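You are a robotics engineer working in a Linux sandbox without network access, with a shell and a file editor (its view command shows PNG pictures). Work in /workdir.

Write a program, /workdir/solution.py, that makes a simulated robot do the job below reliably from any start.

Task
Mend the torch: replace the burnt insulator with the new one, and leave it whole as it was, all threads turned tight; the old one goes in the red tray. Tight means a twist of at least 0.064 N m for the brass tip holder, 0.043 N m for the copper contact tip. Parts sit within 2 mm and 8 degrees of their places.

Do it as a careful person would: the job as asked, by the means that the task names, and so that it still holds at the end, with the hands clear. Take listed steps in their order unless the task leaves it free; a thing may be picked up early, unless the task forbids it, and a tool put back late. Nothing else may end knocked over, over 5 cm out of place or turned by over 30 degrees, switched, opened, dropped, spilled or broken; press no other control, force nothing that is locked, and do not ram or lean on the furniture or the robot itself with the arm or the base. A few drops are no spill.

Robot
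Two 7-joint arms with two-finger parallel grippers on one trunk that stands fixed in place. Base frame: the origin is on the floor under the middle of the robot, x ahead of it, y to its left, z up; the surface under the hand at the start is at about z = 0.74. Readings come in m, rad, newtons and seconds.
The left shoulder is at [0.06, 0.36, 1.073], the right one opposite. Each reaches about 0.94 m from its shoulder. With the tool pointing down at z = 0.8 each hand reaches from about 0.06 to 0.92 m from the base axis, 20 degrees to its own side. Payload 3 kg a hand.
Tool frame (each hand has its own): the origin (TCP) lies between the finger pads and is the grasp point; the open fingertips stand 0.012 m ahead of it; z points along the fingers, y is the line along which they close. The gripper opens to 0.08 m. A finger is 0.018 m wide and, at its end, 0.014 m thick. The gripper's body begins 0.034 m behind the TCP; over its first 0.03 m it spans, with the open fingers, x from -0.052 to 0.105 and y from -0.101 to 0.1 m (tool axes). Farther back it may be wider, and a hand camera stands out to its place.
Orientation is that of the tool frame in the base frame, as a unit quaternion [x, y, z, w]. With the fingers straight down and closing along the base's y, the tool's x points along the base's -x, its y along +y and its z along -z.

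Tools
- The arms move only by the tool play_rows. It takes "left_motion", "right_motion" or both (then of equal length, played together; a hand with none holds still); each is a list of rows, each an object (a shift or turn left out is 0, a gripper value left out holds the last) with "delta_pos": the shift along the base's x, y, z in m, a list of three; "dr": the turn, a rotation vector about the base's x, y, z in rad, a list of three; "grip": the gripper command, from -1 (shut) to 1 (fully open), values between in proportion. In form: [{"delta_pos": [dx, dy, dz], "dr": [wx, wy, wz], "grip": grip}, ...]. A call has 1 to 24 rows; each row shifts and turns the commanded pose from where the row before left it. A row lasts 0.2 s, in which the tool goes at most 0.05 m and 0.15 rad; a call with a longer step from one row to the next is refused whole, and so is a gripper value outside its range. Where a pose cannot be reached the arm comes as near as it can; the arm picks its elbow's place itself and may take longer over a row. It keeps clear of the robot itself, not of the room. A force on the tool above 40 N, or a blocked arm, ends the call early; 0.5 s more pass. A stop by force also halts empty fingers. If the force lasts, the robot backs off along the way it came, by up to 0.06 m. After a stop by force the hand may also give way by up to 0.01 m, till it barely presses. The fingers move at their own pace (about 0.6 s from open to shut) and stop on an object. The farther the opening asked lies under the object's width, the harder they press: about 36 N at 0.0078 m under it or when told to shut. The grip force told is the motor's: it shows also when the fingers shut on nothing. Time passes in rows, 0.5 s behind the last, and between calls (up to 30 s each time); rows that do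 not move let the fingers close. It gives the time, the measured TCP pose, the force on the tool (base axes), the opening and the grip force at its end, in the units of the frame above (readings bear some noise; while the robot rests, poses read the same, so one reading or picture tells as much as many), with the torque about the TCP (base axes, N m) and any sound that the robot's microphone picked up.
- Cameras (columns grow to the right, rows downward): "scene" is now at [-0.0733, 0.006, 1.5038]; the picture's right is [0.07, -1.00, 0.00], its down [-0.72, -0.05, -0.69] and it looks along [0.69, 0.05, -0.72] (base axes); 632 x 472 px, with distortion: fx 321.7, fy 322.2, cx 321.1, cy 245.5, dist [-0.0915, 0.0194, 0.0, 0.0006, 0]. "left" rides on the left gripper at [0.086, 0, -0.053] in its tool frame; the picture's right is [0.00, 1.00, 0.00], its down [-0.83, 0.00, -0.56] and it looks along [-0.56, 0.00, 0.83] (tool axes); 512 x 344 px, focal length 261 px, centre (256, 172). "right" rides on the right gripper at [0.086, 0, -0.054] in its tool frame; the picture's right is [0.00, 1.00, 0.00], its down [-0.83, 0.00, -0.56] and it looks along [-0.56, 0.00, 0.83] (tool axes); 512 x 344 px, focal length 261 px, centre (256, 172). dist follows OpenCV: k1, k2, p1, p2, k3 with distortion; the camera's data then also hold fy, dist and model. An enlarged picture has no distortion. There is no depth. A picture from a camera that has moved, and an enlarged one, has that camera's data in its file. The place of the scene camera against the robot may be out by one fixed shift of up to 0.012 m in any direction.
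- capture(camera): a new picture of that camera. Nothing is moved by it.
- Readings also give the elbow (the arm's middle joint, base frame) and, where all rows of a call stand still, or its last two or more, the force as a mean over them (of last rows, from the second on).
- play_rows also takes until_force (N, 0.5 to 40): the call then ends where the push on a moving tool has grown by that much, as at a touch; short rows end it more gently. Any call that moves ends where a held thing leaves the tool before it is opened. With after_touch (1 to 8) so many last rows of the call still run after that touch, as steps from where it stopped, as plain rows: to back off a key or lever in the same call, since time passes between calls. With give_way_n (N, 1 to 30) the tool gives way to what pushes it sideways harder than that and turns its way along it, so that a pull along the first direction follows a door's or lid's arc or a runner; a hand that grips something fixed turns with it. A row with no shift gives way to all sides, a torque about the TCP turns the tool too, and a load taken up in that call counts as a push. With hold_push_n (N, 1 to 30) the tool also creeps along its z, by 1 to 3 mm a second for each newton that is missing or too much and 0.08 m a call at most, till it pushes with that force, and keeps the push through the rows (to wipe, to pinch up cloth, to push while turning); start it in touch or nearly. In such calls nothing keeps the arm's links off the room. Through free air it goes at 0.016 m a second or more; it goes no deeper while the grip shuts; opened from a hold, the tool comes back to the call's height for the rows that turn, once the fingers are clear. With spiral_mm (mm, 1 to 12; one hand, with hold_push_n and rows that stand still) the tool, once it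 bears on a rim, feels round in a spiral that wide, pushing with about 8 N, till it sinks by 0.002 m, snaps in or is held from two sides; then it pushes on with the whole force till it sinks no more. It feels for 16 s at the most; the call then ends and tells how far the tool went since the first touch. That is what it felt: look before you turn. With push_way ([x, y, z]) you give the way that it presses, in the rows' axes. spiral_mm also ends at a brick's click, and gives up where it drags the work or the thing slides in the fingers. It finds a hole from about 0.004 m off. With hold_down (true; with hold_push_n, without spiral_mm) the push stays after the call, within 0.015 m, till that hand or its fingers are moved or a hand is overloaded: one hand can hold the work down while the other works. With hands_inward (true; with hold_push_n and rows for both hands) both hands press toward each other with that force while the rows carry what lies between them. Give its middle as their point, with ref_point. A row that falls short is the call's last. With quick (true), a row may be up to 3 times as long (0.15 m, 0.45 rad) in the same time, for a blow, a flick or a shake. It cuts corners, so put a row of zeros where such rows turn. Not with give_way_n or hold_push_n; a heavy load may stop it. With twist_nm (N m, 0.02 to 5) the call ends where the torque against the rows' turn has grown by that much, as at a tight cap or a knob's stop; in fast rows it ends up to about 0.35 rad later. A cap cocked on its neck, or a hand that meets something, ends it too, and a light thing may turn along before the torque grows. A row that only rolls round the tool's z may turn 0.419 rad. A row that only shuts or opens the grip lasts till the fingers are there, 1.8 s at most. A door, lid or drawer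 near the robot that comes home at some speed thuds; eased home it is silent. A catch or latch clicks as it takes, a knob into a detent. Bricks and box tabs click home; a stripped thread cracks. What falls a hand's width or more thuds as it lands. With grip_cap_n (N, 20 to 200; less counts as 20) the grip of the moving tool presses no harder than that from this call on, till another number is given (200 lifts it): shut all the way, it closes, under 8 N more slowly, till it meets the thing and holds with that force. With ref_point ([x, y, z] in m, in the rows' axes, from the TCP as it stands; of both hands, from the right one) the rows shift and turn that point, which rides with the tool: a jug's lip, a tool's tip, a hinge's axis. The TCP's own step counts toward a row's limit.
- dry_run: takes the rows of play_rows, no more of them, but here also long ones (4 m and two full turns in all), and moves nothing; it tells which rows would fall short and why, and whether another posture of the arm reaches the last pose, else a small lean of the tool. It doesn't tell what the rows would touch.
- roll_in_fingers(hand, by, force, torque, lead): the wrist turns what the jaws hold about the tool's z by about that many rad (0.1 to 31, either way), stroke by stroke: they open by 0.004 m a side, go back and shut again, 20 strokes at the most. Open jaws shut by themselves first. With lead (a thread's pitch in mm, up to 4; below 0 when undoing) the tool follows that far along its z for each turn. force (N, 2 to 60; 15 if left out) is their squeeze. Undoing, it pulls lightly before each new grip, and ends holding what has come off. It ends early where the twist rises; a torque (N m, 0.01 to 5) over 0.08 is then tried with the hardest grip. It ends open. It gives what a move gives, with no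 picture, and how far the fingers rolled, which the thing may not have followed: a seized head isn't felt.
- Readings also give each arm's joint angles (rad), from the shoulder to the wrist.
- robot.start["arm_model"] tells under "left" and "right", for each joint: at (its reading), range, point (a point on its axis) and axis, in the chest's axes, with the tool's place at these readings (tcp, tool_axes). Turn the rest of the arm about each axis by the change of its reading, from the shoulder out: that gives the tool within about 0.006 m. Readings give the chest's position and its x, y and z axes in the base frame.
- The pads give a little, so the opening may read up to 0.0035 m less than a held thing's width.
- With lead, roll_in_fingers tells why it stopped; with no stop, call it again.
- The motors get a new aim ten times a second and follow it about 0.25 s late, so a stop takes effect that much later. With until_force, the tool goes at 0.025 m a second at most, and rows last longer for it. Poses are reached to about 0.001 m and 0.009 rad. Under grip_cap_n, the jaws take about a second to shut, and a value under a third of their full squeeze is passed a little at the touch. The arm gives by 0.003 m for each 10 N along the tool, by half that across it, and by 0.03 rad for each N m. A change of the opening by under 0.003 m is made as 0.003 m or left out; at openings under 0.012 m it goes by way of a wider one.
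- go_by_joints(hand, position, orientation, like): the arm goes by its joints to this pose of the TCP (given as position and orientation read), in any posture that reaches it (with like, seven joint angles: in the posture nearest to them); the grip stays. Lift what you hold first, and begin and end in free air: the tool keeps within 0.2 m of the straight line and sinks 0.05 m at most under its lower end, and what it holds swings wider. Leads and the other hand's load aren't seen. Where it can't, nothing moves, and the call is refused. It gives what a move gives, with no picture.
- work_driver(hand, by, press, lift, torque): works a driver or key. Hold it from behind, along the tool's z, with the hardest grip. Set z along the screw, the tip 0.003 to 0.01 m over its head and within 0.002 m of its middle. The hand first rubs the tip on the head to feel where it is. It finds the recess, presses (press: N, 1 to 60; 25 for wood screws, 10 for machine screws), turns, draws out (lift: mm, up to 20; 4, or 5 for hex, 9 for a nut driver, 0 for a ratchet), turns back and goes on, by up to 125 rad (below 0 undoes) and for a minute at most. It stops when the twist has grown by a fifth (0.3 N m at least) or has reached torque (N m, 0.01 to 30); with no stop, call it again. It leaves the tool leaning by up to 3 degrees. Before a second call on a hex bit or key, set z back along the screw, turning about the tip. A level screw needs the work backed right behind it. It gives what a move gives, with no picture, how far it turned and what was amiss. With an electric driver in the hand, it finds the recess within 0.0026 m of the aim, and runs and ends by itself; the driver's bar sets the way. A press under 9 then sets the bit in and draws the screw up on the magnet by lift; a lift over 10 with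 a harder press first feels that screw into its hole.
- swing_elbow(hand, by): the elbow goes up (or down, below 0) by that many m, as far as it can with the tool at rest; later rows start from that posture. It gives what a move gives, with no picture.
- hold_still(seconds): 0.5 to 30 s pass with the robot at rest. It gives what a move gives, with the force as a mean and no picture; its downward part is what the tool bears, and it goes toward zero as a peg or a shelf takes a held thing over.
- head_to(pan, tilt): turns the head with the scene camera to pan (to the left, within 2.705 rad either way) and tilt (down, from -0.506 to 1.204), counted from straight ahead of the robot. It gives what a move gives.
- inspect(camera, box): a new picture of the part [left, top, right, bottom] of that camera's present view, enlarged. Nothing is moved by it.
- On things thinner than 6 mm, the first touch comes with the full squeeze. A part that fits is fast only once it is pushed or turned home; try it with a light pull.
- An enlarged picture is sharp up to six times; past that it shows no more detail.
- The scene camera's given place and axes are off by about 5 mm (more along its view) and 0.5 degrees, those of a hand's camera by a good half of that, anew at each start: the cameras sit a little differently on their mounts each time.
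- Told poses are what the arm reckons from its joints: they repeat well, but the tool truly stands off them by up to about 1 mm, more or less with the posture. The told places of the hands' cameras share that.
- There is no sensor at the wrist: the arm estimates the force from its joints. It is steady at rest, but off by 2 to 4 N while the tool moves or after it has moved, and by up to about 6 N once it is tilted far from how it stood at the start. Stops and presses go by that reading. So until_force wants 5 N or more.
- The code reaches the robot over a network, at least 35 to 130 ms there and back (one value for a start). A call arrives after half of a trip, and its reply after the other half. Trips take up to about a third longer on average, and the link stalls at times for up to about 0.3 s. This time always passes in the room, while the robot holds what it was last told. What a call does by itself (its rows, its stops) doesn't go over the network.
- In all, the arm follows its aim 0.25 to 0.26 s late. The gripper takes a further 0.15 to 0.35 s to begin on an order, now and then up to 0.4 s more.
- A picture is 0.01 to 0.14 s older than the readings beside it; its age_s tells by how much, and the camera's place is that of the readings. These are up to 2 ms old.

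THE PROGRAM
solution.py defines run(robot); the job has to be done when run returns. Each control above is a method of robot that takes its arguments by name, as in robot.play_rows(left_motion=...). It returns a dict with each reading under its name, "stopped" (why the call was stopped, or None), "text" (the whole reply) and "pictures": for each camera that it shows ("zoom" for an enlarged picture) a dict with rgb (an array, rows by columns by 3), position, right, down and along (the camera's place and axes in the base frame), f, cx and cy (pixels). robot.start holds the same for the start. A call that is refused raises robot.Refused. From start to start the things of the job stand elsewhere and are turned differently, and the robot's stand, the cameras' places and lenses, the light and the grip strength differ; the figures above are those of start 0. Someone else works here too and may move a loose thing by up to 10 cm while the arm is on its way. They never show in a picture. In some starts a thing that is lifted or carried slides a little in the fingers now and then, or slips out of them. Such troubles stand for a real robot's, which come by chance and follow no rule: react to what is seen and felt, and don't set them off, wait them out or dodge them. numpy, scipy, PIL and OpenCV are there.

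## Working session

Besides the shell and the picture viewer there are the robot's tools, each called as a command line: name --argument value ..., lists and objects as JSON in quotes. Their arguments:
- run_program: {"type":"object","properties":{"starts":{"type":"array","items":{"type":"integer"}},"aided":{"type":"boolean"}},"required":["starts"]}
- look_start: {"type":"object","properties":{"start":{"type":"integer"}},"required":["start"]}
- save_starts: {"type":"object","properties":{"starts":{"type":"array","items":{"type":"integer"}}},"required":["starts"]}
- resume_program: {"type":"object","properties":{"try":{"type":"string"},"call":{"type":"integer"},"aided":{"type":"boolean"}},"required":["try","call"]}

Start 0 reads:
time_s: 0.0
left_position: [0.4661, 0.2462, 1.1533]
left_orientation: [0.0, 1.0, 0.001, 0.0]
left_contact_force: [0.0, 0.0, 0.0]
left_wrist_torque: [0.0, 0.0, 0.0]
left_opening: 0.0801
left_grasp_force: 0.1
left_joint angles: [0.106, -0.438, 0.145, 2.3, 0.063, 1.274, 0.218]
left_elbow: [-0.0009, 0.3552, 1.3939]
right_position: [0.4935, -0.2107, 1.1323]
right_orientation: [-0.001, 1.0, 0.0, 0.0]
right_contact_force: [0.0, 0.0, 0.0]
right_wrist_torque: [0.0, 0.0, 0.0]
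right_opening: 0.0801
right_grasp_force: 0.0
right_joint angles: [0.166, -0.314, 0.148, 2.244, 0.049, 1.208, 0.29]
right_elbow: [0.0392, -0.3511, 1.399]
chest position: [0.0001, -0.0001, 1.0731]
chest axes: [[1.0, 0.0004, 0.0], [-0.0004, 1.0, 0.0], [0.0, 0.0, 1.0]]
head pan, tilt: [0.066, 0.81]
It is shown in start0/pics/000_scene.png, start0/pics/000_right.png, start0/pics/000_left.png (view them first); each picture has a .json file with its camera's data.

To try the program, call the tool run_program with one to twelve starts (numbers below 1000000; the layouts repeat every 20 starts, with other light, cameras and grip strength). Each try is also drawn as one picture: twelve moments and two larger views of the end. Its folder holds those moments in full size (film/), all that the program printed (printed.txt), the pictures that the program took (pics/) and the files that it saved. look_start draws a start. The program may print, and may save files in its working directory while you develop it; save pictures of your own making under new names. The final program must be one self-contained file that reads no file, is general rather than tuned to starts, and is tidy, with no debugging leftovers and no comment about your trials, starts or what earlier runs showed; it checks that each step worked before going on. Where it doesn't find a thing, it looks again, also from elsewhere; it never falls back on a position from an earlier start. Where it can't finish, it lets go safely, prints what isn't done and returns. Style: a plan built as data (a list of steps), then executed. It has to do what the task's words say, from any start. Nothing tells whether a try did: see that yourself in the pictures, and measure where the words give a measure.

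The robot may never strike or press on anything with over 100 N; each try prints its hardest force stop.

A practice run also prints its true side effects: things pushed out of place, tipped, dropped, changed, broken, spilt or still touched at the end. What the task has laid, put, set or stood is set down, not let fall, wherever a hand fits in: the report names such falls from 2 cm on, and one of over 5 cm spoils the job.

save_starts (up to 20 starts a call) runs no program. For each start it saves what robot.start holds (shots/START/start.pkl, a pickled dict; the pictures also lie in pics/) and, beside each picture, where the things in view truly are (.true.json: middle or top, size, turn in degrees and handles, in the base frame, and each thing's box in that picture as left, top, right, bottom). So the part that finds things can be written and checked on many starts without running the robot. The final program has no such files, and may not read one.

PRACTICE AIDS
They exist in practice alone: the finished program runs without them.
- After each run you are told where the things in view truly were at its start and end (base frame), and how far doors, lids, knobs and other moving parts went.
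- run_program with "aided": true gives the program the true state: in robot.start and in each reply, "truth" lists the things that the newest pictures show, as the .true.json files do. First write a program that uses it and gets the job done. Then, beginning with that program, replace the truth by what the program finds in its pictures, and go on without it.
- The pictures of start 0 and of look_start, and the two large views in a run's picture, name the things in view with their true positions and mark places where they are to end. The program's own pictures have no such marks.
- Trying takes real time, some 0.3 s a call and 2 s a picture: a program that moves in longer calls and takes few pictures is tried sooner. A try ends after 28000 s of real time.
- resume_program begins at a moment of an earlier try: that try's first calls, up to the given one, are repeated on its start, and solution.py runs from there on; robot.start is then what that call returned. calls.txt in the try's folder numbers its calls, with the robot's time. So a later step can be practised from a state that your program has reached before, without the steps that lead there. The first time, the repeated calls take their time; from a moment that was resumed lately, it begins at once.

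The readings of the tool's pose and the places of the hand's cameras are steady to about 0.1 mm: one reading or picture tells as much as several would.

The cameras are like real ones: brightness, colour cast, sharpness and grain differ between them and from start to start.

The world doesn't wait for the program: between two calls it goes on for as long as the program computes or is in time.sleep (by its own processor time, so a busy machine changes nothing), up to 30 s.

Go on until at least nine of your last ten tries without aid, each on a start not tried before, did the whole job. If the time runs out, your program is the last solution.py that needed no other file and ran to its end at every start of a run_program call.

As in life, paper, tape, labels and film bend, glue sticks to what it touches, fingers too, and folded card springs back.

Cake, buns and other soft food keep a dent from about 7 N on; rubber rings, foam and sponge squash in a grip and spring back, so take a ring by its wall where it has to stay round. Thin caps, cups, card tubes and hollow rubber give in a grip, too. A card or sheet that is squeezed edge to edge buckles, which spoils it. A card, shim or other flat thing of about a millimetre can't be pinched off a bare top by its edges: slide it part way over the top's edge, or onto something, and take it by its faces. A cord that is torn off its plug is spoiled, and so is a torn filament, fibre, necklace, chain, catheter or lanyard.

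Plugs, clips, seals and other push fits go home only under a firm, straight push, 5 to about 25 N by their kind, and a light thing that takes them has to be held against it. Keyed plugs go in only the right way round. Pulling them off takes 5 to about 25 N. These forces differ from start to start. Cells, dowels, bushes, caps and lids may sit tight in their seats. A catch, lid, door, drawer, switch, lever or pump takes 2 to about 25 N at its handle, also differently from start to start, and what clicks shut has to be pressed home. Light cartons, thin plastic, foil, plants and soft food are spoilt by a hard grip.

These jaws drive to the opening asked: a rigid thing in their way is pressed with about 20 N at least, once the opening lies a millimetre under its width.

```bash
cd /workdir && ls -laR . | head -50 && cat start0/pics/*.json && nproc && free -g && python3 -c "import numpy, scipy, cv2, PIL; print(numpy.__version__, scipy.__version__, cv2.__version__, PIL.__version__)"
```

```text
.:
total 16
drwxr-xr-x  4 agent agent 4096 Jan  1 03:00 .
drwxr-xr-x 22 root  root  4096 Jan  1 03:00 ..
drwxr-xr-x  2 agent agent 4096 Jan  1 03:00 pics
drwxr-xr-x  3 agent agent 4096 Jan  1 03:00 start0

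./pics:
total 8
drwxr-xr-x 2 agent agent 4096 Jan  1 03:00 .
drwxr-xr-x 4 agent agent 4096 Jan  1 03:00 ..

./start0:
total 12
drwxr-xr-x 3 agent agent 4096 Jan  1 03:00 .
drwxr-xr-x 4 agent agent 4096 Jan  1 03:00 ..
drwxr-xr-x 2 agent agent 4096 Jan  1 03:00 pics

./start0/pics:
total 980
drwxr-xr-x 2 agent agent   4096 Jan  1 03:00 .
drwxr-xr-x 3 agent agent   4096 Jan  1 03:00 ..
-rw-r--r-- 1 agent agent    197 Jan  1  1970 000_left.json
-rw-r--r-- 1 agent agent 284781 Jan  1  1970 000_left.png
-rw-r--r-- 1 agent agent    197 Jan  1  1970 000_right.json
-rw-r--r-- 1 agent agent 268176 Jan  1  1970 000_right.png
-rw-r--r-- 1 agent agent    273 Jan  1  1970 000_scene.json
-rw-r--r-- 1 agent agent 424092 Jan  1  1970 000_scene.png
{"position": [0.3805, 0.2466, 1.2073], "right": [0.0003, 1.0, -0.0002], "down": [0.8261, -0.0002, 0.5635], "along": [0.5635, -0.0003, -0.8261], "f": 260.8, "cx": 256.0, "cy": 172.0, "age_s": 0.046}{"position": [0.4077, -0.2095, 1.186], "right": [-0.0011, 1.0, -0.0012], "down": [0.8267, 0.0016, 0.5626], "along": [0.5626, -0.0004, -0.8267], "f": 260.8, "cx": 256.0, "cy": 172.0, "age_s": 0.025}{"position": [-0.0733, 0.006, 1.5038], "right": [0.0659, -0.9978, 0.0], "down": [-0.7226, -0.0477, -0.6896], "along": [0.6881, 0.0455, -0.7242], "f": 321.7, "cx": 321.1, "cy": 245.5, "fy": 322.2, "dist": [-0.0915, 0.0194, 0.0, 0.0006, 0], "model": "radial", "age_s": 0.056}2
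               total        used        free      shared  buff/cache   available
Mem:               3           0           3           0           0           3
Swap:              0           0           0
2.3.5 1.16.1 4.12.0 12.3.0
```

View /workdir/start0/pics/000_scene.png

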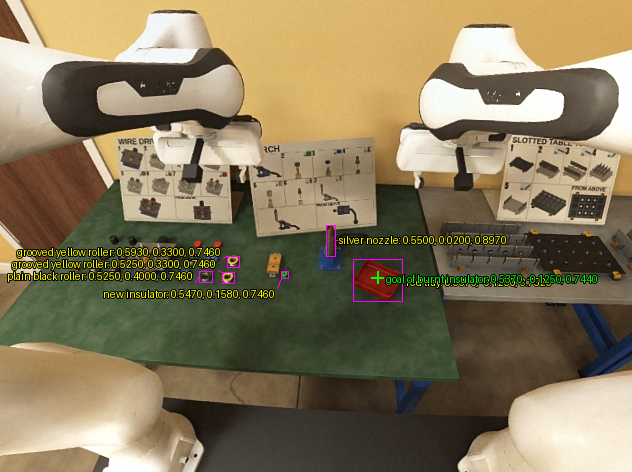

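View /workdir/start0/pics/000_right.png

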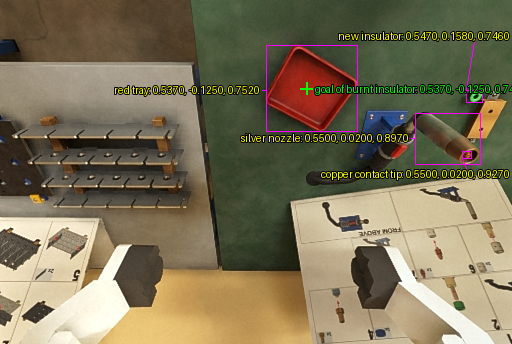

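View /workdir/start0/pics/000_left.png

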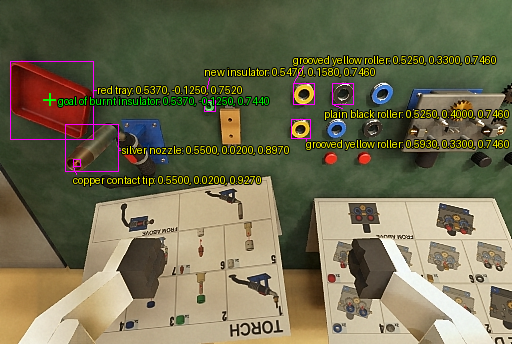

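save_starts --starts '[0,1,2,3,4,5,6,7,8,9,10,11,12,13,14,15,16,17,18,19]'

```text
shots/0: start.pkl, pics/000_scene.true.json, pics/000_right.true.json, pics/000_left.true.json
shots/1: start.pkl, pics/000_scene.true.json, pics/000_right.true.json, pics/000_left.true.json
shots/2: start.pkl, pics/000_scene.true.json, pics/000_right.true.json, pics/000_left.true.json
shots/3: start.pkl, pics/000_scene.true.json, pics/000_right.true.json, pics/000_left.true.json
shots/4: start.pkl, pics/000_scene.true.json, pics/000_right.true.json, pics/000_left.true.json
shots/5: start.pkl, pics/000_scene.true.json, pics/000_right.true.json, pics/000_left.true.json
shots/6: start.pkl, pics/000_scene.true.json, pics/000_right.true.json, pics/000_left.true.json
shots/7: start.pkl, pics/000_scene.true.json, pics/000_right.true.json, pics/000_left.true.json
shots/8: start.pkl, pics/000_scene.true.json, pics/000_right.true.json, pics/000_left.true.json
shots/9: start.pkl, pics/000_scene.true.json, pics/000_right.true.json, pics/000_left.true.json
shots/10: start.pkl, pics/000_scene.true.json, pics/000_right.true.json, pics/000_left.true.json
shots/11: start.pkl, pics/000_scene.true.json, pics/000_right.true.json, pics/000_left.true.json
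shots/12: start.pkl, pics/000_scene.true.json, pics/000_right.true.json, pics/000_left.true.json
shots/13: start.pkl, pics/000_scene.true.json, pics/000_right.true.json, pics/000_left.true.json
shots/14: start.pkl, pics/000_scene.true.json, pics/000_right.true.json, pics/000_left.true.json
shots/15: start.pkl, pics/000_scene.true.json, pics/000_right.true.json, pics/000_left.true.json
shots/16: start.pkl, pics/000_scene.true.json, pics/000_right.true.json, pics/000_left.true.json
shots/17: start.pkl, pics/000_scene.true.json, pics/000_right.true.json, pics/000_left.true.json
shots/18: start.pkl, pics/000_scene.true.json, pics/000_right.true.json, pics/000_left.true.json
shots/19: start.pkl, pics/000_scene.true.json, pics/000_right.true.json, pics/000_left.true.json
```

```bash
cd /workdir && cat > solution.py <<'EOF'
import numpy as np
from PIL import Image
def run(robot):
    s = robot.start
    print({k:(v if k!='pictures' else list(v)) for k,v in s.items()})
    print([m for m in dir(robot) if not m.startswith('__')])
    r = robot.inspect(camera="scene", box=[240,130,390,245])
    print(r['text'])
    r = robot.inspect(camera="scene", box=[250,150,320,200])
    r = robot.inspect(camera="scene", box=[305,140,380,200])
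    r = robot.inspect(camera="scene", box=[250,195,380,240])
    r = robot.inspect(camera="scene", box=[255,215,365,295])
    r = robot.inspect(camera="left", box=[50,80,260,200])
    r = robot.inspect(camera="left", box=[70,170,300,344])
    r = robot.inspect(camera="right", box=[350,70,512,190])
    print({k:(v if k!='pictures' else {c:{a:(b if a!='rgb' else b.shape) for a,b in p.items()} for c,p in v.items()}) for k,v in r.items()})
EOF
```

```text
(no output)
```

run_program --starts '[0]' --aided true

```text
start 0: the program ran to its end; ended at 1 s after 8 calls; force stops 0; side effects: none; picture: runs/002_start0/film.png
truly, at the start (base frame, m): new insulator middle [0.547, 0.158, 0.746], turned 47.0 degrees; copper contact tip middle [0.55, 0.02, 0.927], turned -90.0 degrees; silver nozzle middle [0.55, 0.02, 0.897], turned -90.0 degrees; mig scrap top [0.537, -0.125, 0.744], turned 152.0 degrees; red tray middle [0.537, -0.125, 0.752], turned 152.0 degrees; grooved yellow roller middle [0.525, 0.33, 0.746], turned -90.0 degrees; grooved yellow roller middle [0.593, 0.33, 0.746], turned -90.0 degrees; plain black roller middle [0.525, 0.4, 0.746], turned -90.0 degrees
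truly, at the end (base frame, m): new insulator middle [0.547, 0.158, 0.746], turned 47.0 degrees; copper contact tip middle [0.55, 0.02, 0.927], turned -90.0 degrees; silver nozzle middle [0.55, 0.02, 0.897], turned -90.0 degrees; mig scrap top [0.537, -0.125, 0.744], turned 152.0 degrees; red tray middle [0.537, -0.125, 0.752], turned 152.0 degrees; grooved yellow roller middle [0.525, 0.33, 0.746], turned -90.0 degrees; grooved yellow roller middle [0.593, 0.33, 0.746], turned -90.0 degrees; plain black roller middle [0.525, 0.4, 0.746], turned -90.0 degrees
_axes': [[-1.0, 0.0008, -0.0006], [0.0008, 1.0, 0.0012], [0.0006, 0.0012, -1.0]]}, 'right': {'at': [0.16668, -0.31346, 0.14888, 2.24484, 0.04904, 1.20812, 0.2899], 'range': [[-2.86234, 2.86234], [-1.72788, 1.72788], [-2.86234, 2.86234], [0.10472, 3.03687], [-2.86234, 2.86234], [-0.57596, 3.12414], [-3.64774, 2.07694]], 'point': [[0.06, -0.36, 0.0], [0.06, -0.36, 0.0], [-0.0361, -0.3762, 0.3006], [0.0384, -0.3512, 0.3258], [0.4091, -0.236, 0.2663], [0.4091, -0.236, 0.2663], [0.4934, -0.2108, 0.1592]], 'axis': [[0.0, 0.0, 1.0], [-0.1659, 0.9861, 0.0], [-0.3042, -0.0512, 0.9512], [-0.3031, 0.9519, -0.0457], [0.8954, 0.2681, -0.3555], [-0.2868, 0.958, 0.0002], [-0.0007, 0.0, -1.0]], 'slides': [False, False, False, False, False, False, False], 'tcp': [0.4933, -0.2108, 0.0592], 'tool_axes': [[-1.0, -0.0009, 0.0007], [-0.0009, 1.0, 0.0], [-0.0007, 0.0, -1.0]]}}}
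['Refused', '_answer', '_n', 'start']
4.04 times; it has an f, cx and cy of its own
{'stopped': None, 'text': '2.87 times; it has an f, cx and cy of its own', '2.87 times; it has an f, cx and cy of its own': '', 'truth': [{'name': 'new insulator', 'centre': [0.547, 0.158, 0.746], 'size': [0.018, 0.017, 0.012], 'yaw': 47.0, 'tilt': 0, 'foot_top_z': [0.74, 0.752]}, {'name': 'copper contact tip', 'centre': [0.55, 0.02, 0.927], 'size': [0.014, 0.012, 0.03], 'yaw': -90.0, 'tilt': 0, 'foot_top_z': [0.912, 0.942]}, {'name': 'silver nozzle', 'centre': [0.55, 0.02, 0.897], 'size': [0.025, 0.025, 0.094], 'yaw': -90.0, 'tilt': 0, 'foot_top_z': [0.85, 0.944]}, {'name': 'mig scrap', 'top': [0.537, -0.125, 0.744], 'size': [0.094, 0.114], 'yaw': 152.0}, {'name': 'red tray', 'centre': [0.537, -0.125, 0.752], 'size': [0.1, 0.12, 0.025], 'yaw': 152.0, 'tilt': 0, 'foot_top_z': [0.74, 0.765]}, {'name': 'grooved yellow roller', 'centre': [0.525, 0.33, 0.746], 'size': [0.036, 0.036, 0.012], 'yaw': -90.0, 'tilt': 0, 'foot_top_z': [0.74, 0.752]}, {'name': 'grooved yellow roller', 'centre': [0.593, 0.33, 0.746], 'size': [0.036, 0.036, 0.012], 'yaw': -90.0, 'tilt': 0, 'foot_top_z': [0.74, 0.752]}, {'name': 'plain black roller', 'centre': [0.525, 0.4, 0.746], 'size': [0.036, 0.036, 0.012], 'yaw': -90.0, 'tilt': 0, 'foot_top_z': [0.74, 0.752]}], 'pictures': {'zoom': {'position': array([ 0.4076, -0.2096,  1.1859]), 'right': array([-7.0e-04,  1.0e+00, -1.2e-03]), 'down': array([0.8268, 0.0013, 0.5624]), 'along': array([ 5.625e-01, -6.000e-04, -8.268e-01]), 'f': 747.6, 'cx': -221.9, 'cy': 292.4, 'age_s': 0.048, 'rgb': (344, 512, 3)}}}
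```

```bash
cd /workdir && ls -R runs | head -60; cat runs/002_start0/printed.txt | head -c 6000; echo; cat runs/002_start0/calls.txt; for i in $(seq 0 19); do python3 - <<EOF
import json
seen={}
for c in ['scene','left','right']:
    d=json.load(open(f'shots/$i/pics/000_{c}.true.json'))
    if isinstance(d,dict):
        d=d.get('things',d)
    for t in d:
        seen[t['name']]=(t.get('centre',t.get('top')),t.get('yaw'))
print($i,{k:v for k,v in seen.items() if 'roller' not in k})
EOF
done
```

```text
runs:
002_start0

runs/002_start0:
calls.txt
film
film.png
pics
printed.txt
solution.py

runs/002_start0/film:
00_0s.png
01_0s.png
02_0s.png
03_0s.png
04_0s.png
05_0s.png
06_1s.png
07_1s.png
08_1s.png
09_1s.png
10_1s.png
11_1s.png

runs/002_start0/pics:
000_left.json
000_left.png
000_right.json
000_right.png
000_scene.json
000_scene.png
001_zoom.json
001_zoom.png
002_zoom.json
002_zoom.png
003_zoom.json
003_zoom.png
004_zoom.json
004_zoom.png
005_zoom.json
005_zoom.png
006_zoom.json
006_zoom.png
007_zoom.json
007_zoom.png
008_zoom.json
008_zoom.png
{'stopped': None, 'text': 'time_s: 0.0\nleft_position: [0.4661, 0.2462, 1.1533]\nleft_orientation: [0.0, 1.0, 0.001, 0.0]\nleft_contact_force: [0.0, 0.0, 0.0]\nleft_wrist_torque: [0.0, 0.0, 0.0]\nleft_opening: 0.0801\nleft_grasp_force: 0.1\nleft_joint angles: [0.106, -0.438, 0.145, 2.3, 0.063, 1.274, 0.218]\nleft_elbow: [-0.0009, 0.3552, 1.3939]\nright_position: [0.4935, -0.2107, 1.1323]\nright_orientation: [-0.001, 1.0, 0.0, 0.0]\nright_contact_force: [0.0, 0.0, 0.0]\nright_wrist_torque: [0.0, 0.0, 0.0]\nright_opening: 0.0801\nright_grasp_force: 0.0\nright_joint angles: [0.166, -0.314, 0.148, 2.244, 0.049, 1.208, 0.29]\nright_elbow: [0.0392, -0.3511, 1.399]\nchest position: [0.0001, -0.0001, 1.0731]\nchest axes: [[1.0, 0.0004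, 0.0], [-0.0004, 1.0, 0.0], [0.0, 0.0, 1.0]]\nhead pan, tilt: [0.066, 0.81]', 'time_s': 0.0, 'left_position': [0.4661, 0.2462, 1.1533], 'left_orientation': [0.0, 1.0, 0.001, 0.0], 'left_contact_force': [0.0, 0.0, 0.0], 'left_wrist_torque': [0.0, 0.0, 0.0], 'left_opening': 0.0801, 'left_grasp_force': 0.1, 'left_joint angles': [0.106, -0.438, 0.145, 2.3, 0.063, 1.274, 0.218], 'left_elbow': [-0.0009, 0.3552, 1.3939], 'right_position': [0.4935, -0.2107, 1.1323], 'right_orientation': [-0.001, 1.0, 0.0, 0.0], 'right_contact_force': [0.0, 0.0, 0.0], 'right_wrist_torque': [0.0, 0.0, 0.0], 'right_opening': 0.0801, 'right_grasp_force': 0.0, 'right_joint angles': [0.166, -0.314, 0.148, 2.244, 0.049, 1.208, 0.29], 'right_elbow': [0.0392, -0.3511, 1.399], 'chest position': [0.0001, -0.0001, 1.0731], 'chest axes': [[1.0, 0.0004, 0.0], [-0.0004, 1.0, 0.0], [0.0, 0.0, 1.0]], 'head pan, tilt': [0.066, 0.81], 'truth': [{'name': 'new insulator', 'centre': [0.547, 0.158, 0.746], 'size': [0.018, 0.017, 0.012], 'yaw': 47.0, 'tilt': 0, 'foot_top_z': [0.74, 0.752]}, {'name': 'copper contact tip', 'centre': [0.55, 0.02, 0.927], 'size': [0.014, 0.012, 0.03], 'yaw': -90.0, 'tilt': 0, 'foot_top_z': [0.912, 0.942]}, {'name': 'silver nozzle', 'centre': [0.55, 0.02, 0.897], 'size': [0.025, 0.025, 0.094], 'yaw': -90.0, 'tilt': 0, 'foot_top_z': [0.85, 0.944]}, {'name': 'mig scrap', 'top': [0.537, -0.125, 0.744], 'size': [0.094, 0.114], 'yaw': 152.0}, {'name': 'red tray', 'centre': [0.537, -0.125, 0.752], 'size': [0.1, 0.12, 0.025], 'yaw': 152.0, 'tilt': 0, 'foot_top_z': [0.74, 0.765]}, {'name': 'grooved yellow roller', 'centre': [0.525, 0.33, 0.746], 'size': [0.036, 0.036, 0.012], 'yaw': -90.0, 'tilt': 0, 'foot_top_z': [0.74, 0.752]}, {'name': 'grooved yellow roller', 'centre': [0.593, 0.33, 0.746], 'size':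 [0.036, 0.036, 0.012], 'yaw': -90.0, 'tilt': 0, 'foot_top_z': [0.74, 0.752]}, {'name': 'plain black roller', 'centre': [0.525, 0.4, 0.746], 'size': [0.036, 0.036, 0.012], 'yaw': -90.0, 'tilt': 0, 'foot_top_z': [0.74, 0.752]}], 'pictures': ['scene', 'right', 'left'], 'arm_model': {'left': {'at': [0.10612, -0.4372, 0.14399, 2.30104, 0.06231, 1.27409, 0.21764], 'range': [[-2.86234, 2.86234], [-1.72788, 1.72788], [-2.86234, 2.86234], [0.10472, 3.03687], [-2.86234, 2.86234], [-0.57596, 3.12414], [-3.64774, 2.07694]], 'point': [[0.06, 0.36, 0.0], [0.06, 0.36, 0.0], [-0.0731, 0.3742, 0.2863], [-0.0008, 0.3546, 0.3208], [0.3801, 0.2648, 0.2874], [0.3801, 0.2648, 0.2874], [0.4661, 0.2458, 0.1804]], 'axis': [[0.0, 0.0, -1.0], [0.1058, 0.9944, 0.0], [0.4211, -0.0448, -0.9059], [0.2341, 0.9703, 0.0608], [-0.9337, 0.2069, 0.2921], [0.2168, 0.9762, 0.0013], [-0.0006, -0.0012, 1.0]], 'slides': [False, False, False, False, False, False, False], 'tcp': [0.4662, 0.246, 0.0804], 'tool_axes': [[-1.0, 0.0008, -0.0006], [0.0008, 1.0, 0.0012], [0.0006, 0.0012, -1.0]]}, 'right': {'at': [0.16668, -0.31346, 0.14888, 2.24484, 0.04904, 1.20812, 0.2899], 'range': [[-2.86234, 2.86234], [-1.72788, 1.72788], [-2.86234, 2.86234], [0.10472, 3.03687], [-2.86234, 2.86234], [-0.57596, 3.12414], [-3.64774, 2.07694]], 'point': [[0.06, -0.36, 0.0], [0.06, -0.36, 0.0], [-0.0361, -0.3762, 0.3006], [0.0384, -0.3512, 0.3258], [0.4091, -0.236, 0.2663], [0.4091, -0.236, 0.2663], [0.4934, -0.2108, 0.1592]], 'axis': [[0.0, 0.0, 1.0], [-0.1659, 0.9861, 0.0], [-0.3042, -0.0512, 0.9512], [-0.3031, 0.9519, -0.0457], [0.8954, 0.2681, -0.3555], [-0.2868, 0.958, 0.0002], [-0.0007, 0.0, -1.0]], 'slides': [False, False, False, False, False, False, False], 'tcp': [0.4933, -0.2108, 0.0592], 'tool_axes': [[-1.0, -0.0009, 0.0007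], [-0.0009, 1.0, 0.0], [-0.0007, 0.0, -1.0]]}}}
['Refused', '_answer', '_n', 'start']
4.04 times; it has an f, cx and cy of its own
{'stopped': None, 'text': '2.87 times; it has an f, cx and cy of its own', '2.87 times; it has an f, cx and cy of its own': '', 'truth': [{'name': 'new insulator', 'centre': [0.547, 0.158, 0.746], 'size': [0.018, 0.017, 0.012], 'yaw': 47.0, 'tilt': 0, 'foot_top_z': [0.74, 0.752]}, {'name': 'copper contact tip', 'centre': [0.55, 0.02, 0.927], 'size': [0.014, 0.012, 0.03], 'yaw': -90.0, 'tilt': 0, 'foot_top_z': [0.912, 0.942]}, {'name': 'silver nozzle', 'centre': [0.55, 0.02, 0.897], 'size': [0.025, 0.025, 0.094], 'yaw': -90.0, 'tilt': 0, 'foot_top_z': [0.85, 0.944]}, {'name': 'mig scrap', 'top': [0.537, -0.125, 0.744], 'size': [0.094, 0.114], 'yaw': 152.0}, {'name': 'red tray', 'centre': [0.537, -0.125, 0.752], 'size': [0.1, 0.12, 0.025], 'yaw': 152.0, 'tilt': 0, 'foot_top_z': [0.74, 0.765]}, {'name': 'grooved yellow roller', 'centre': [0.525, 0.33, 0.746], 'size': [0.036, 0.036, 0.012], 'yaw': -90.0, 'tilt': 0, 'foot_top_z': [0.74, 0.752]}, {'name': 'grooved yellow roller', 'centre': [0.593, 0.33, 0.746], 'size': [0.036, 0.036, 0.012], 'yaw': -90.0, 'tilt': 0, 'foot_top_z': [0.74, 0.752]}, {'name': 'plain black roller', 'centre': [0.525, 0.4, 0.746], 'size': [0.036, 0.036, 0.012], 'yaw': -90.0, 'tilt': 0, 'foot_top_z': [0.74, 0.752]}], 'pictures': {'zoom': {'position': array([ 0.4076, -0.2096,  1.1859]), 'right': array([-7.0e-04,  1.0e+00, -1.2e-03]), 'down': array([0.8268, 0.0013, 0.5624]), 'along': array([ 5.625e-01, -6.000e-04, -8.268e-01]), 'f': 747.6, 'cx': -221.9, 'cy': 292.4, 'age_s': 0.048, '
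1 0.1 s inspect
2 0.1 s inspect
3 0.2 s inspect
4 0.3 s inspect
5 0.4 s inspect
6 0.5 s inspect
7 0.6 s inspect
8 0.6 s inspect
0 {'new insulator': ([0.547, 0.158, 0.746], 47.0), 'copper contact tip': ([0.55, 0.02, 0.927], -90.0), 'silver nozzle': ([0.55, 0.02, 0.897], -90.0), 'mig scrap': ([0.537, -0.125, 0.744], 152.0), 'red tray': ([0.537, -0.125, 0.752], 152.0)}
1 {'new insulator': ([0.671, 0.208, 0.746], 147.0), 'copper contact tip': ([0.6, 0.12, 0.927], -90.0), 'silver nozzle': ([0.6, 0.12, 0.897], -90.0), 'mig scrap': ([0.555, 0.051, 0.744], -154.0)}
2 {'new insulator': ([0.554, -0.243, 0.746], 84.0), 'copper contact tip': ([0.55, -0.08, 0.927], -90.0), 'silver nozzle': ([0.55, -0.08, 0.897], -90.0), 'mig scrap': ([0.471, -0.06, 0.744], 44.0), 'red axle cap': ([0.661, 0.37, 0.746], -90.0)}
3 {'new insulator': ([0.56, 0.188, 0.746], 93.0), 'copper contact tip': ([0.55, 0.07, 0.927], -90.0), 'silver nozzle': ([0.55, 0.07, 0.897], -90.0), 'mig scrap': ([0.568, -0.104, 0.744], 74.0), 'red tray': ([0.568, -0.104, 0.752], 74.0)}
4 {'new insulator': ([0.534, 0.049, 0.746], 3.0), 'copper contact tip': ([0.55, 0.12, 0.927], -90.0), 'silver nozzle': ([0.55, 0.12, 0.897], -90.0), 'mig scrap': ([0.57, -0.048, 0.744], -63.0)}
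5 {'new insulator': ([0.662, -0.024, 0.746], 152.0), 'copper contact tip': ([0.55, 0.12, 0.927], -90.0), 'silver nozzle': ([0.55, 0.12, 0.897], -90.0), 'mig scrap': ([0.538, -0.028, 0.744], -73.0)}
6 {'new insulator': ([0.621, 0.109, 0.746], -72.0), 'copper contact tip': ([0.55, 0.02, 0.927], -90.0), 'silver nozzle': ([0.55, 0.02, 0.897], -90.0), 'mig scrap': ([0.532, -0.096, 0.744], -99.0), 'red axle cap': ([0.661, 0.4, 0.746], -90.0), 'red tray': ([0.532, -0.096, 0.752], -99.0)}
7 {'new insulator': ([0.558, -0.006, 0.746], 0.0), 'copper contact tip': ([0.6, -0.08, 0.927], -90.0), 'silver nozzle': ([0.6, -0.08, 0.897], -90.0), 'mig scrap': ([0.678, -0.254, 0.744], -90.0)}
8 {'new insulator': ([0.499, -0.026, 0.746], 130.0), 'silver nozzle': ([0.55, 0.02, 0.897], -90.0), 'mig scrap': ([0.605, -0.151, 0.744], -81.0), 'red axle cap': ([0.661, 0.4, 0.746], -90.0), 'long plain rib': ([0.602, -0.49, 0.77], -90.0), 'red tray': ([0.605, -0.151, 0.752], -81.0)}
9 {'new insulator': ([0.675, -0.034, 0.746], 74.0), 'copper contact tip': ([0.55, 0.12, 0.927], -90.0), 'silver nozzle': ([0.55, 0.12, 0.897], -90.0), 'mig scrap': ([0.45, 0.043, 0.744], 154.0), 'red tray': ([0.45, 0.043, 0.752], 154.0), 'long plain rib': ([0.602, -0.39, 0.77], -90.0), 'long holed plate': ([0.706, -0.39, 0.77], -90.0)}
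10 {'new insulator': ([0.53, 0.012, 0.746], 7.0), 'copper contact tip': ([0.6, -0.03, 0.927], -90.0), 'silver nozzle': ([0.6, -0.03, 0.897], -90.0), 'mig scrap': ([0.611, -0.224, 0.744], 161.0)}
11 {'new insulator': ([0.517, 0.097, 0.746], -1.0), 'copper contact tip': ([0.55, 0.02, 0.927], -90.0), 'silver nozzle': ([0.55, 0.02, 0.897], -90.0), 'mig scrap': ([0.602, -0.144, 0.744], -114.0), 'red tray': ([0.602, -0.144, 0.752], -114.0)}
12 {'new insulator': ([0.43, 0.219, 0.746], -123.0), 'copper contact tip': ([0.6, 0.07, 0.927], -90.0), 'silver nozzle': ([0.6, 0.07, 0.897], -90.0), 'mig scrap': ([0.619, -0.098, 0.744], -123.0), 'red tray': ([0.619, -0.098, 0.752], -123.0), 'red axle cap': ([0.711, 0.45, 0.746], -90.0)}
13 {'new insulator': ([0.495, 0.042, 0.746], 81.0), 'copper contact tip': ([0.55, -0.08, 0.927], -90.0), 'silver nozzle': ([0.55, -0.08, 0.897], -90.0), 'mig scrap': ([0.413, -0.093, 0.744], -153.0), 'red axle cap': ([0.661, 0.3, 0.746], -90.0)}
14 {'new insulator': ([0.608, 0.154, 0.746], 102.0), 'silver nozzle': ([0.65, 0.07, 0.897], -90.0), 'mig scrap': ([0.583, -0.066, 0.744], -166.0), 'red tray': ([0.583, -0.066, 0.752], -166.0)}
15 {'new insulator': ([0.414, 0.125, 0.746], 38.0), 'copper contact tip': ([0.55, 0.02, 0.927], -90.0), 'silver nozzle': ([0.55, 0.02, 0.897], -90.0), 'mig scrap': ([0.629, -0.187, 0.744], -97.0), 'red tray': ([0.629, -0.187, 0.752], -97.0)}
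16 {'new insulator': ([0.698, 0.151, 0.746], -170.0), 'silver nozzle': ([0.6, 0.07, 0.897], -90.0), 'mig scrap': ([0.673, -0.099, 0.744], 33.0), 'red tray': ([0.673, -0.099, 0.752], 33.0), 'long plain rib': ([0.652, -0.44, 0.77], -90.0)}
17 {'new insulator': ([0.534, 0.051, 0.746], -142.0), 'copper contact tip': ([0.55, -0.03, 0.927], -90.0), 'silver nozzle': ([0.55, -0.03, 0.897], -90.0), 'mig scrap': ([0.44, -0.106, 0.744], -1.0), 'red tray': ([0.44, -0.106, 0.752], -1.0)}
18 {'new insulator': ([0.668, 0.012, 0.746], 119.0), 'copper contact tip': ([0.55, 0.12, 0.927], -90.0), 'silver nozzle': ([0.55, 0.12, 0.897], -90.0), 'mig scrap': ([0.425, -0.002, 0.744], -48.0)}
19 {'new insulator': ([0.562, -0.035, 0.746], -152.0), 'silver nozzle': ([0.65, -0.03, 0.897], -90.0), 'mig scrap': ([0.634, -0.159, 0.744], -75.0)}
```

View /workdir/runs/002_start0/pics/001_zoom.png

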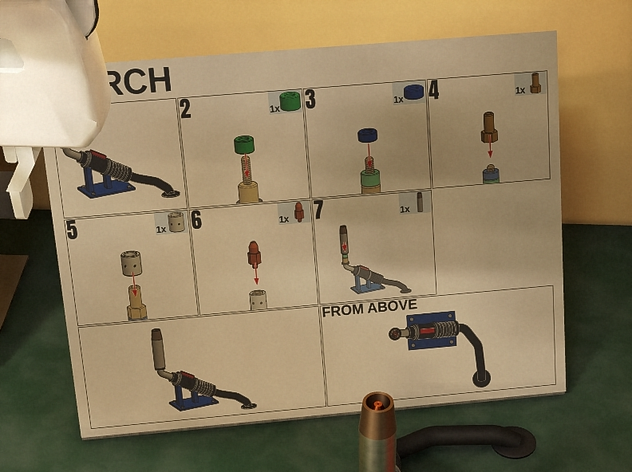

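View /workdir/runs/002_start0/pics/005_zoom.png

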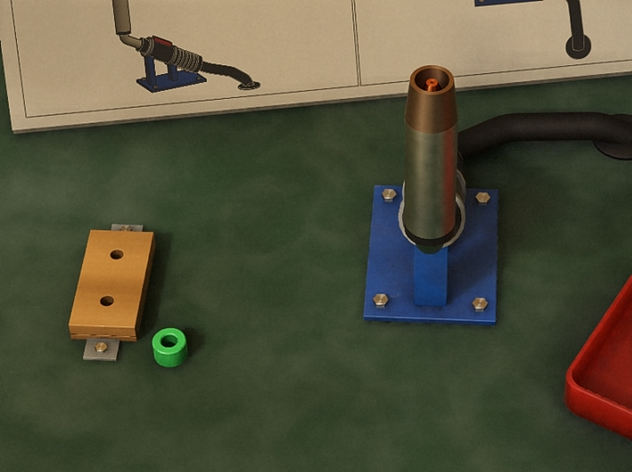

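View /workdir/runs/002_start0/pics/006_zoom.png

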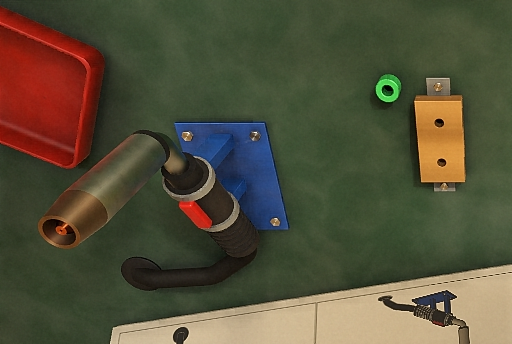

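View /workdir/runs/002_start0/pics/008_zoom.png

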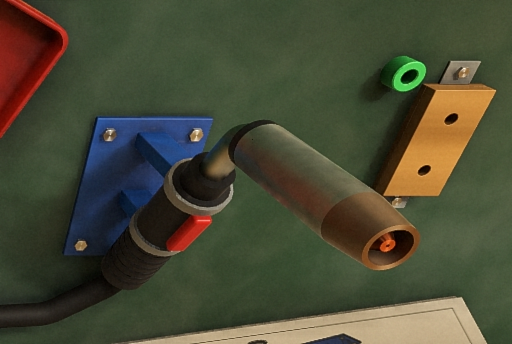

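View /workdir/runs/002_start0/film.png

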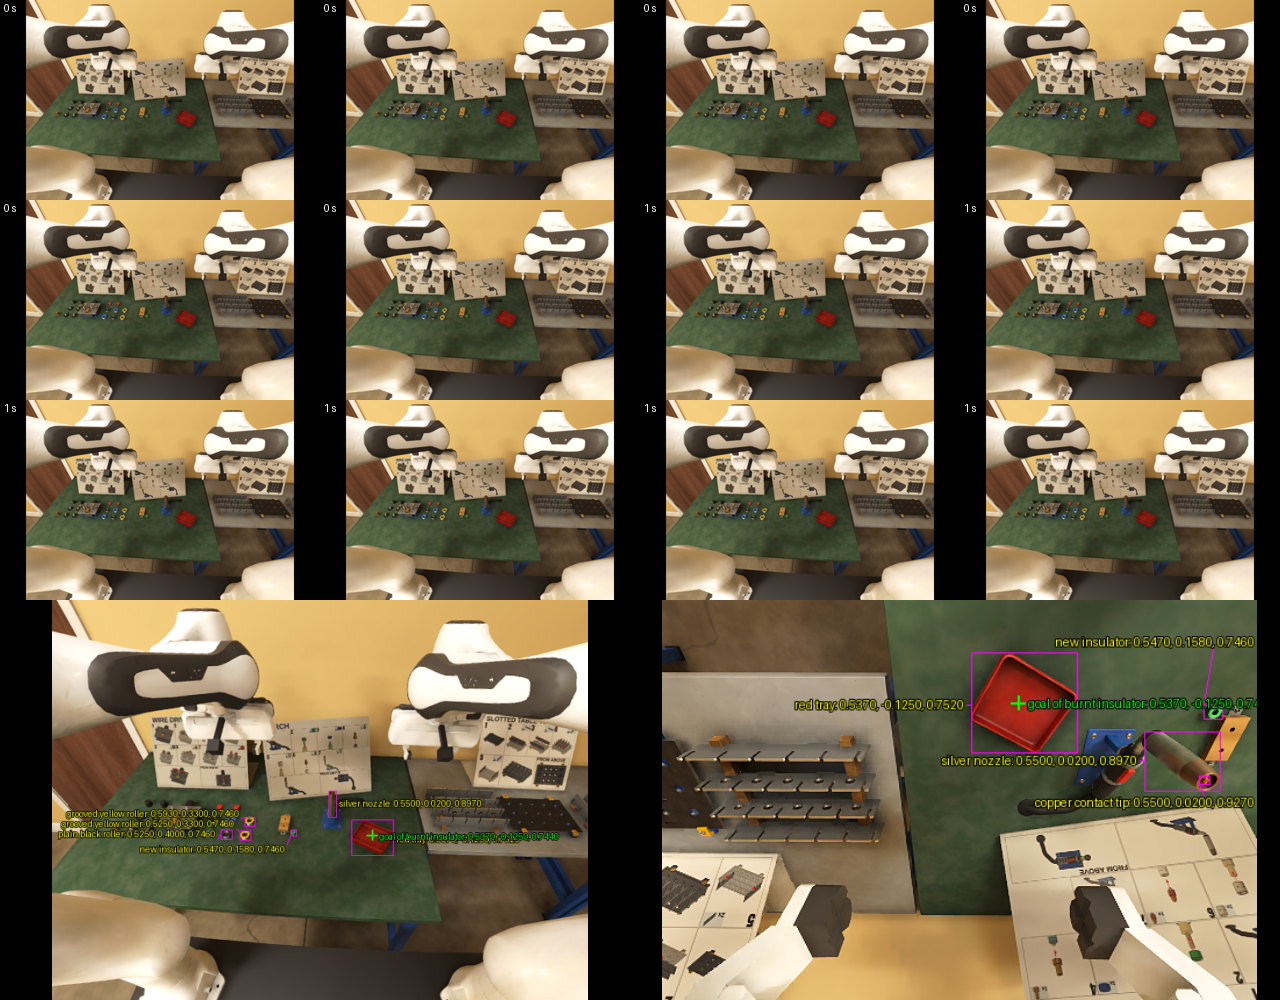

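View /workdir/runs/002_start0/pics/002_zoom.png

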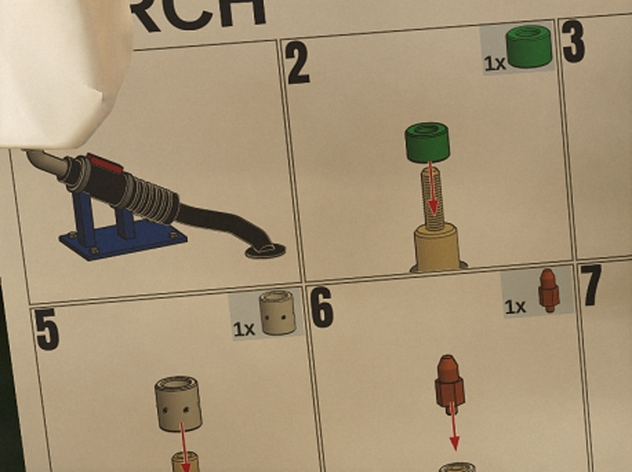

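View /workdir/runs/002_start0/pics/003_zoom.png

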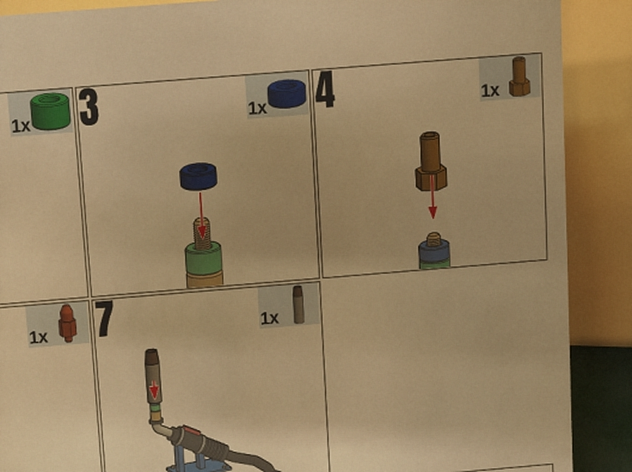

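```bash
cd /workdir && cat > montage.py <<'EOF'
import sys
from PIL import Image, ImageDraw
def montage(files, out, cols, crop=None, scale=1.0, labels=None):
    ims=[Image.open(f).convert('RGB') for f in files]
    if crop: ims=[i.crop(crop) for i in ims]
    if scale!=1: ims=[i.resize((int(i.width*scale),int(i.height*scale)),Image.LANCZOS) for i in ims]
    w=max(i.width for i in ims); h=max(i.height for i in ims)
    rows=(len(ims)+cols-1)//cols
    M=Image.new('RGB',(w*cols,h*rows))
    d=ImageDraw.Draw(M)
    for k,i in enumerate(ims):
        M.paste(i,((k%cols)*w,(k//cols)*h))
        d.text(((k%cols)*w+3,(k//cols)*h+3),labels[k] if labels else files[k][-22:],fill=(255,255,0))
    M.save(out)
if __name__=='__main__':
    montage(sys.argv[4:],sys.argv[1],int(sys.argv[2]),scale=float(sys.argv[3]))
EOF
python3 -c "
from montage import *
montage([f'shots/{i}/pics/000_scene.png' for i in range(20)],'pics/m_scene.png',4,crop=(170,120,500,380),scale=1.1,labels=[str(i) for i in range(20)])
"; cat shots/0/pics/000_scene.true.json
```

```text
{"time_s": 0.0, "things": [{"name": "new insulator", "centre": [0.547, 0.158, 0.746], "size": [0.018, 0.017, 0.012], "yaw": 47.0, "tilt": 0, "foot_top_z": [0.74, 0.752], "box": [281, 271, 288, 278]}, {"name": "copper contact tip", "centre": [0.55, 0.02, 0.927], "size": [0.014, 0.012, 0.03], "yaw": -90.0, "tilt": 0, "foot_top_z": [0.912, 0.942]}, {"name": "silver nozzle", "centre": [0.55, 0.02, 0.897], "size": [0.025, 0.025, 0.094], "yaw": -90.0, "tilt": 0, "foot_top_z": [0.85, 0.944], "box": [326, 225, 335, 256]}, {"name": "mig scrap", "top": [0.537, -0.125, 0.744], "size": [0.094, 0.114], "yaw": 152.0}, {"name": "red tray", "centre": [0.537, -0.125, 0.752], "size": [0.1, 0.12, 0.025], "yaw": 152.0, "tilt": 0, "foot_top_z": [0.74, 0.765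], "box": [353, 259, 402, 301]}, {"name": "grooved yellow roller", "centre": [0.525, 0.33, 0.746], "size": [0.036, 0.036, 0.012], "yaw": -90.0, "tilt": 0, "foot_top_z": [0.74, 0.752], "box": [222, 272, 234, 283]}, {"name": "grooved yellow roller", "centre": [0.593, 0.33, 0.746], "size": [0.036, 0.036, 0.012], "yaw": -90.0, "tilt": 0, "foot_top_z": [0.74, 0.752], "box": [227, 256, 239, 267]}, {"name": "plain black roller", "centre": [0.525, 0.4, 0.746], "size": [0.036, 0.036, 0.012], "yaw": -90.0, "tilt": 0, "foot_top_z": [0.74, 0.752], "box": [199, 271, 212, 282]}]}
```

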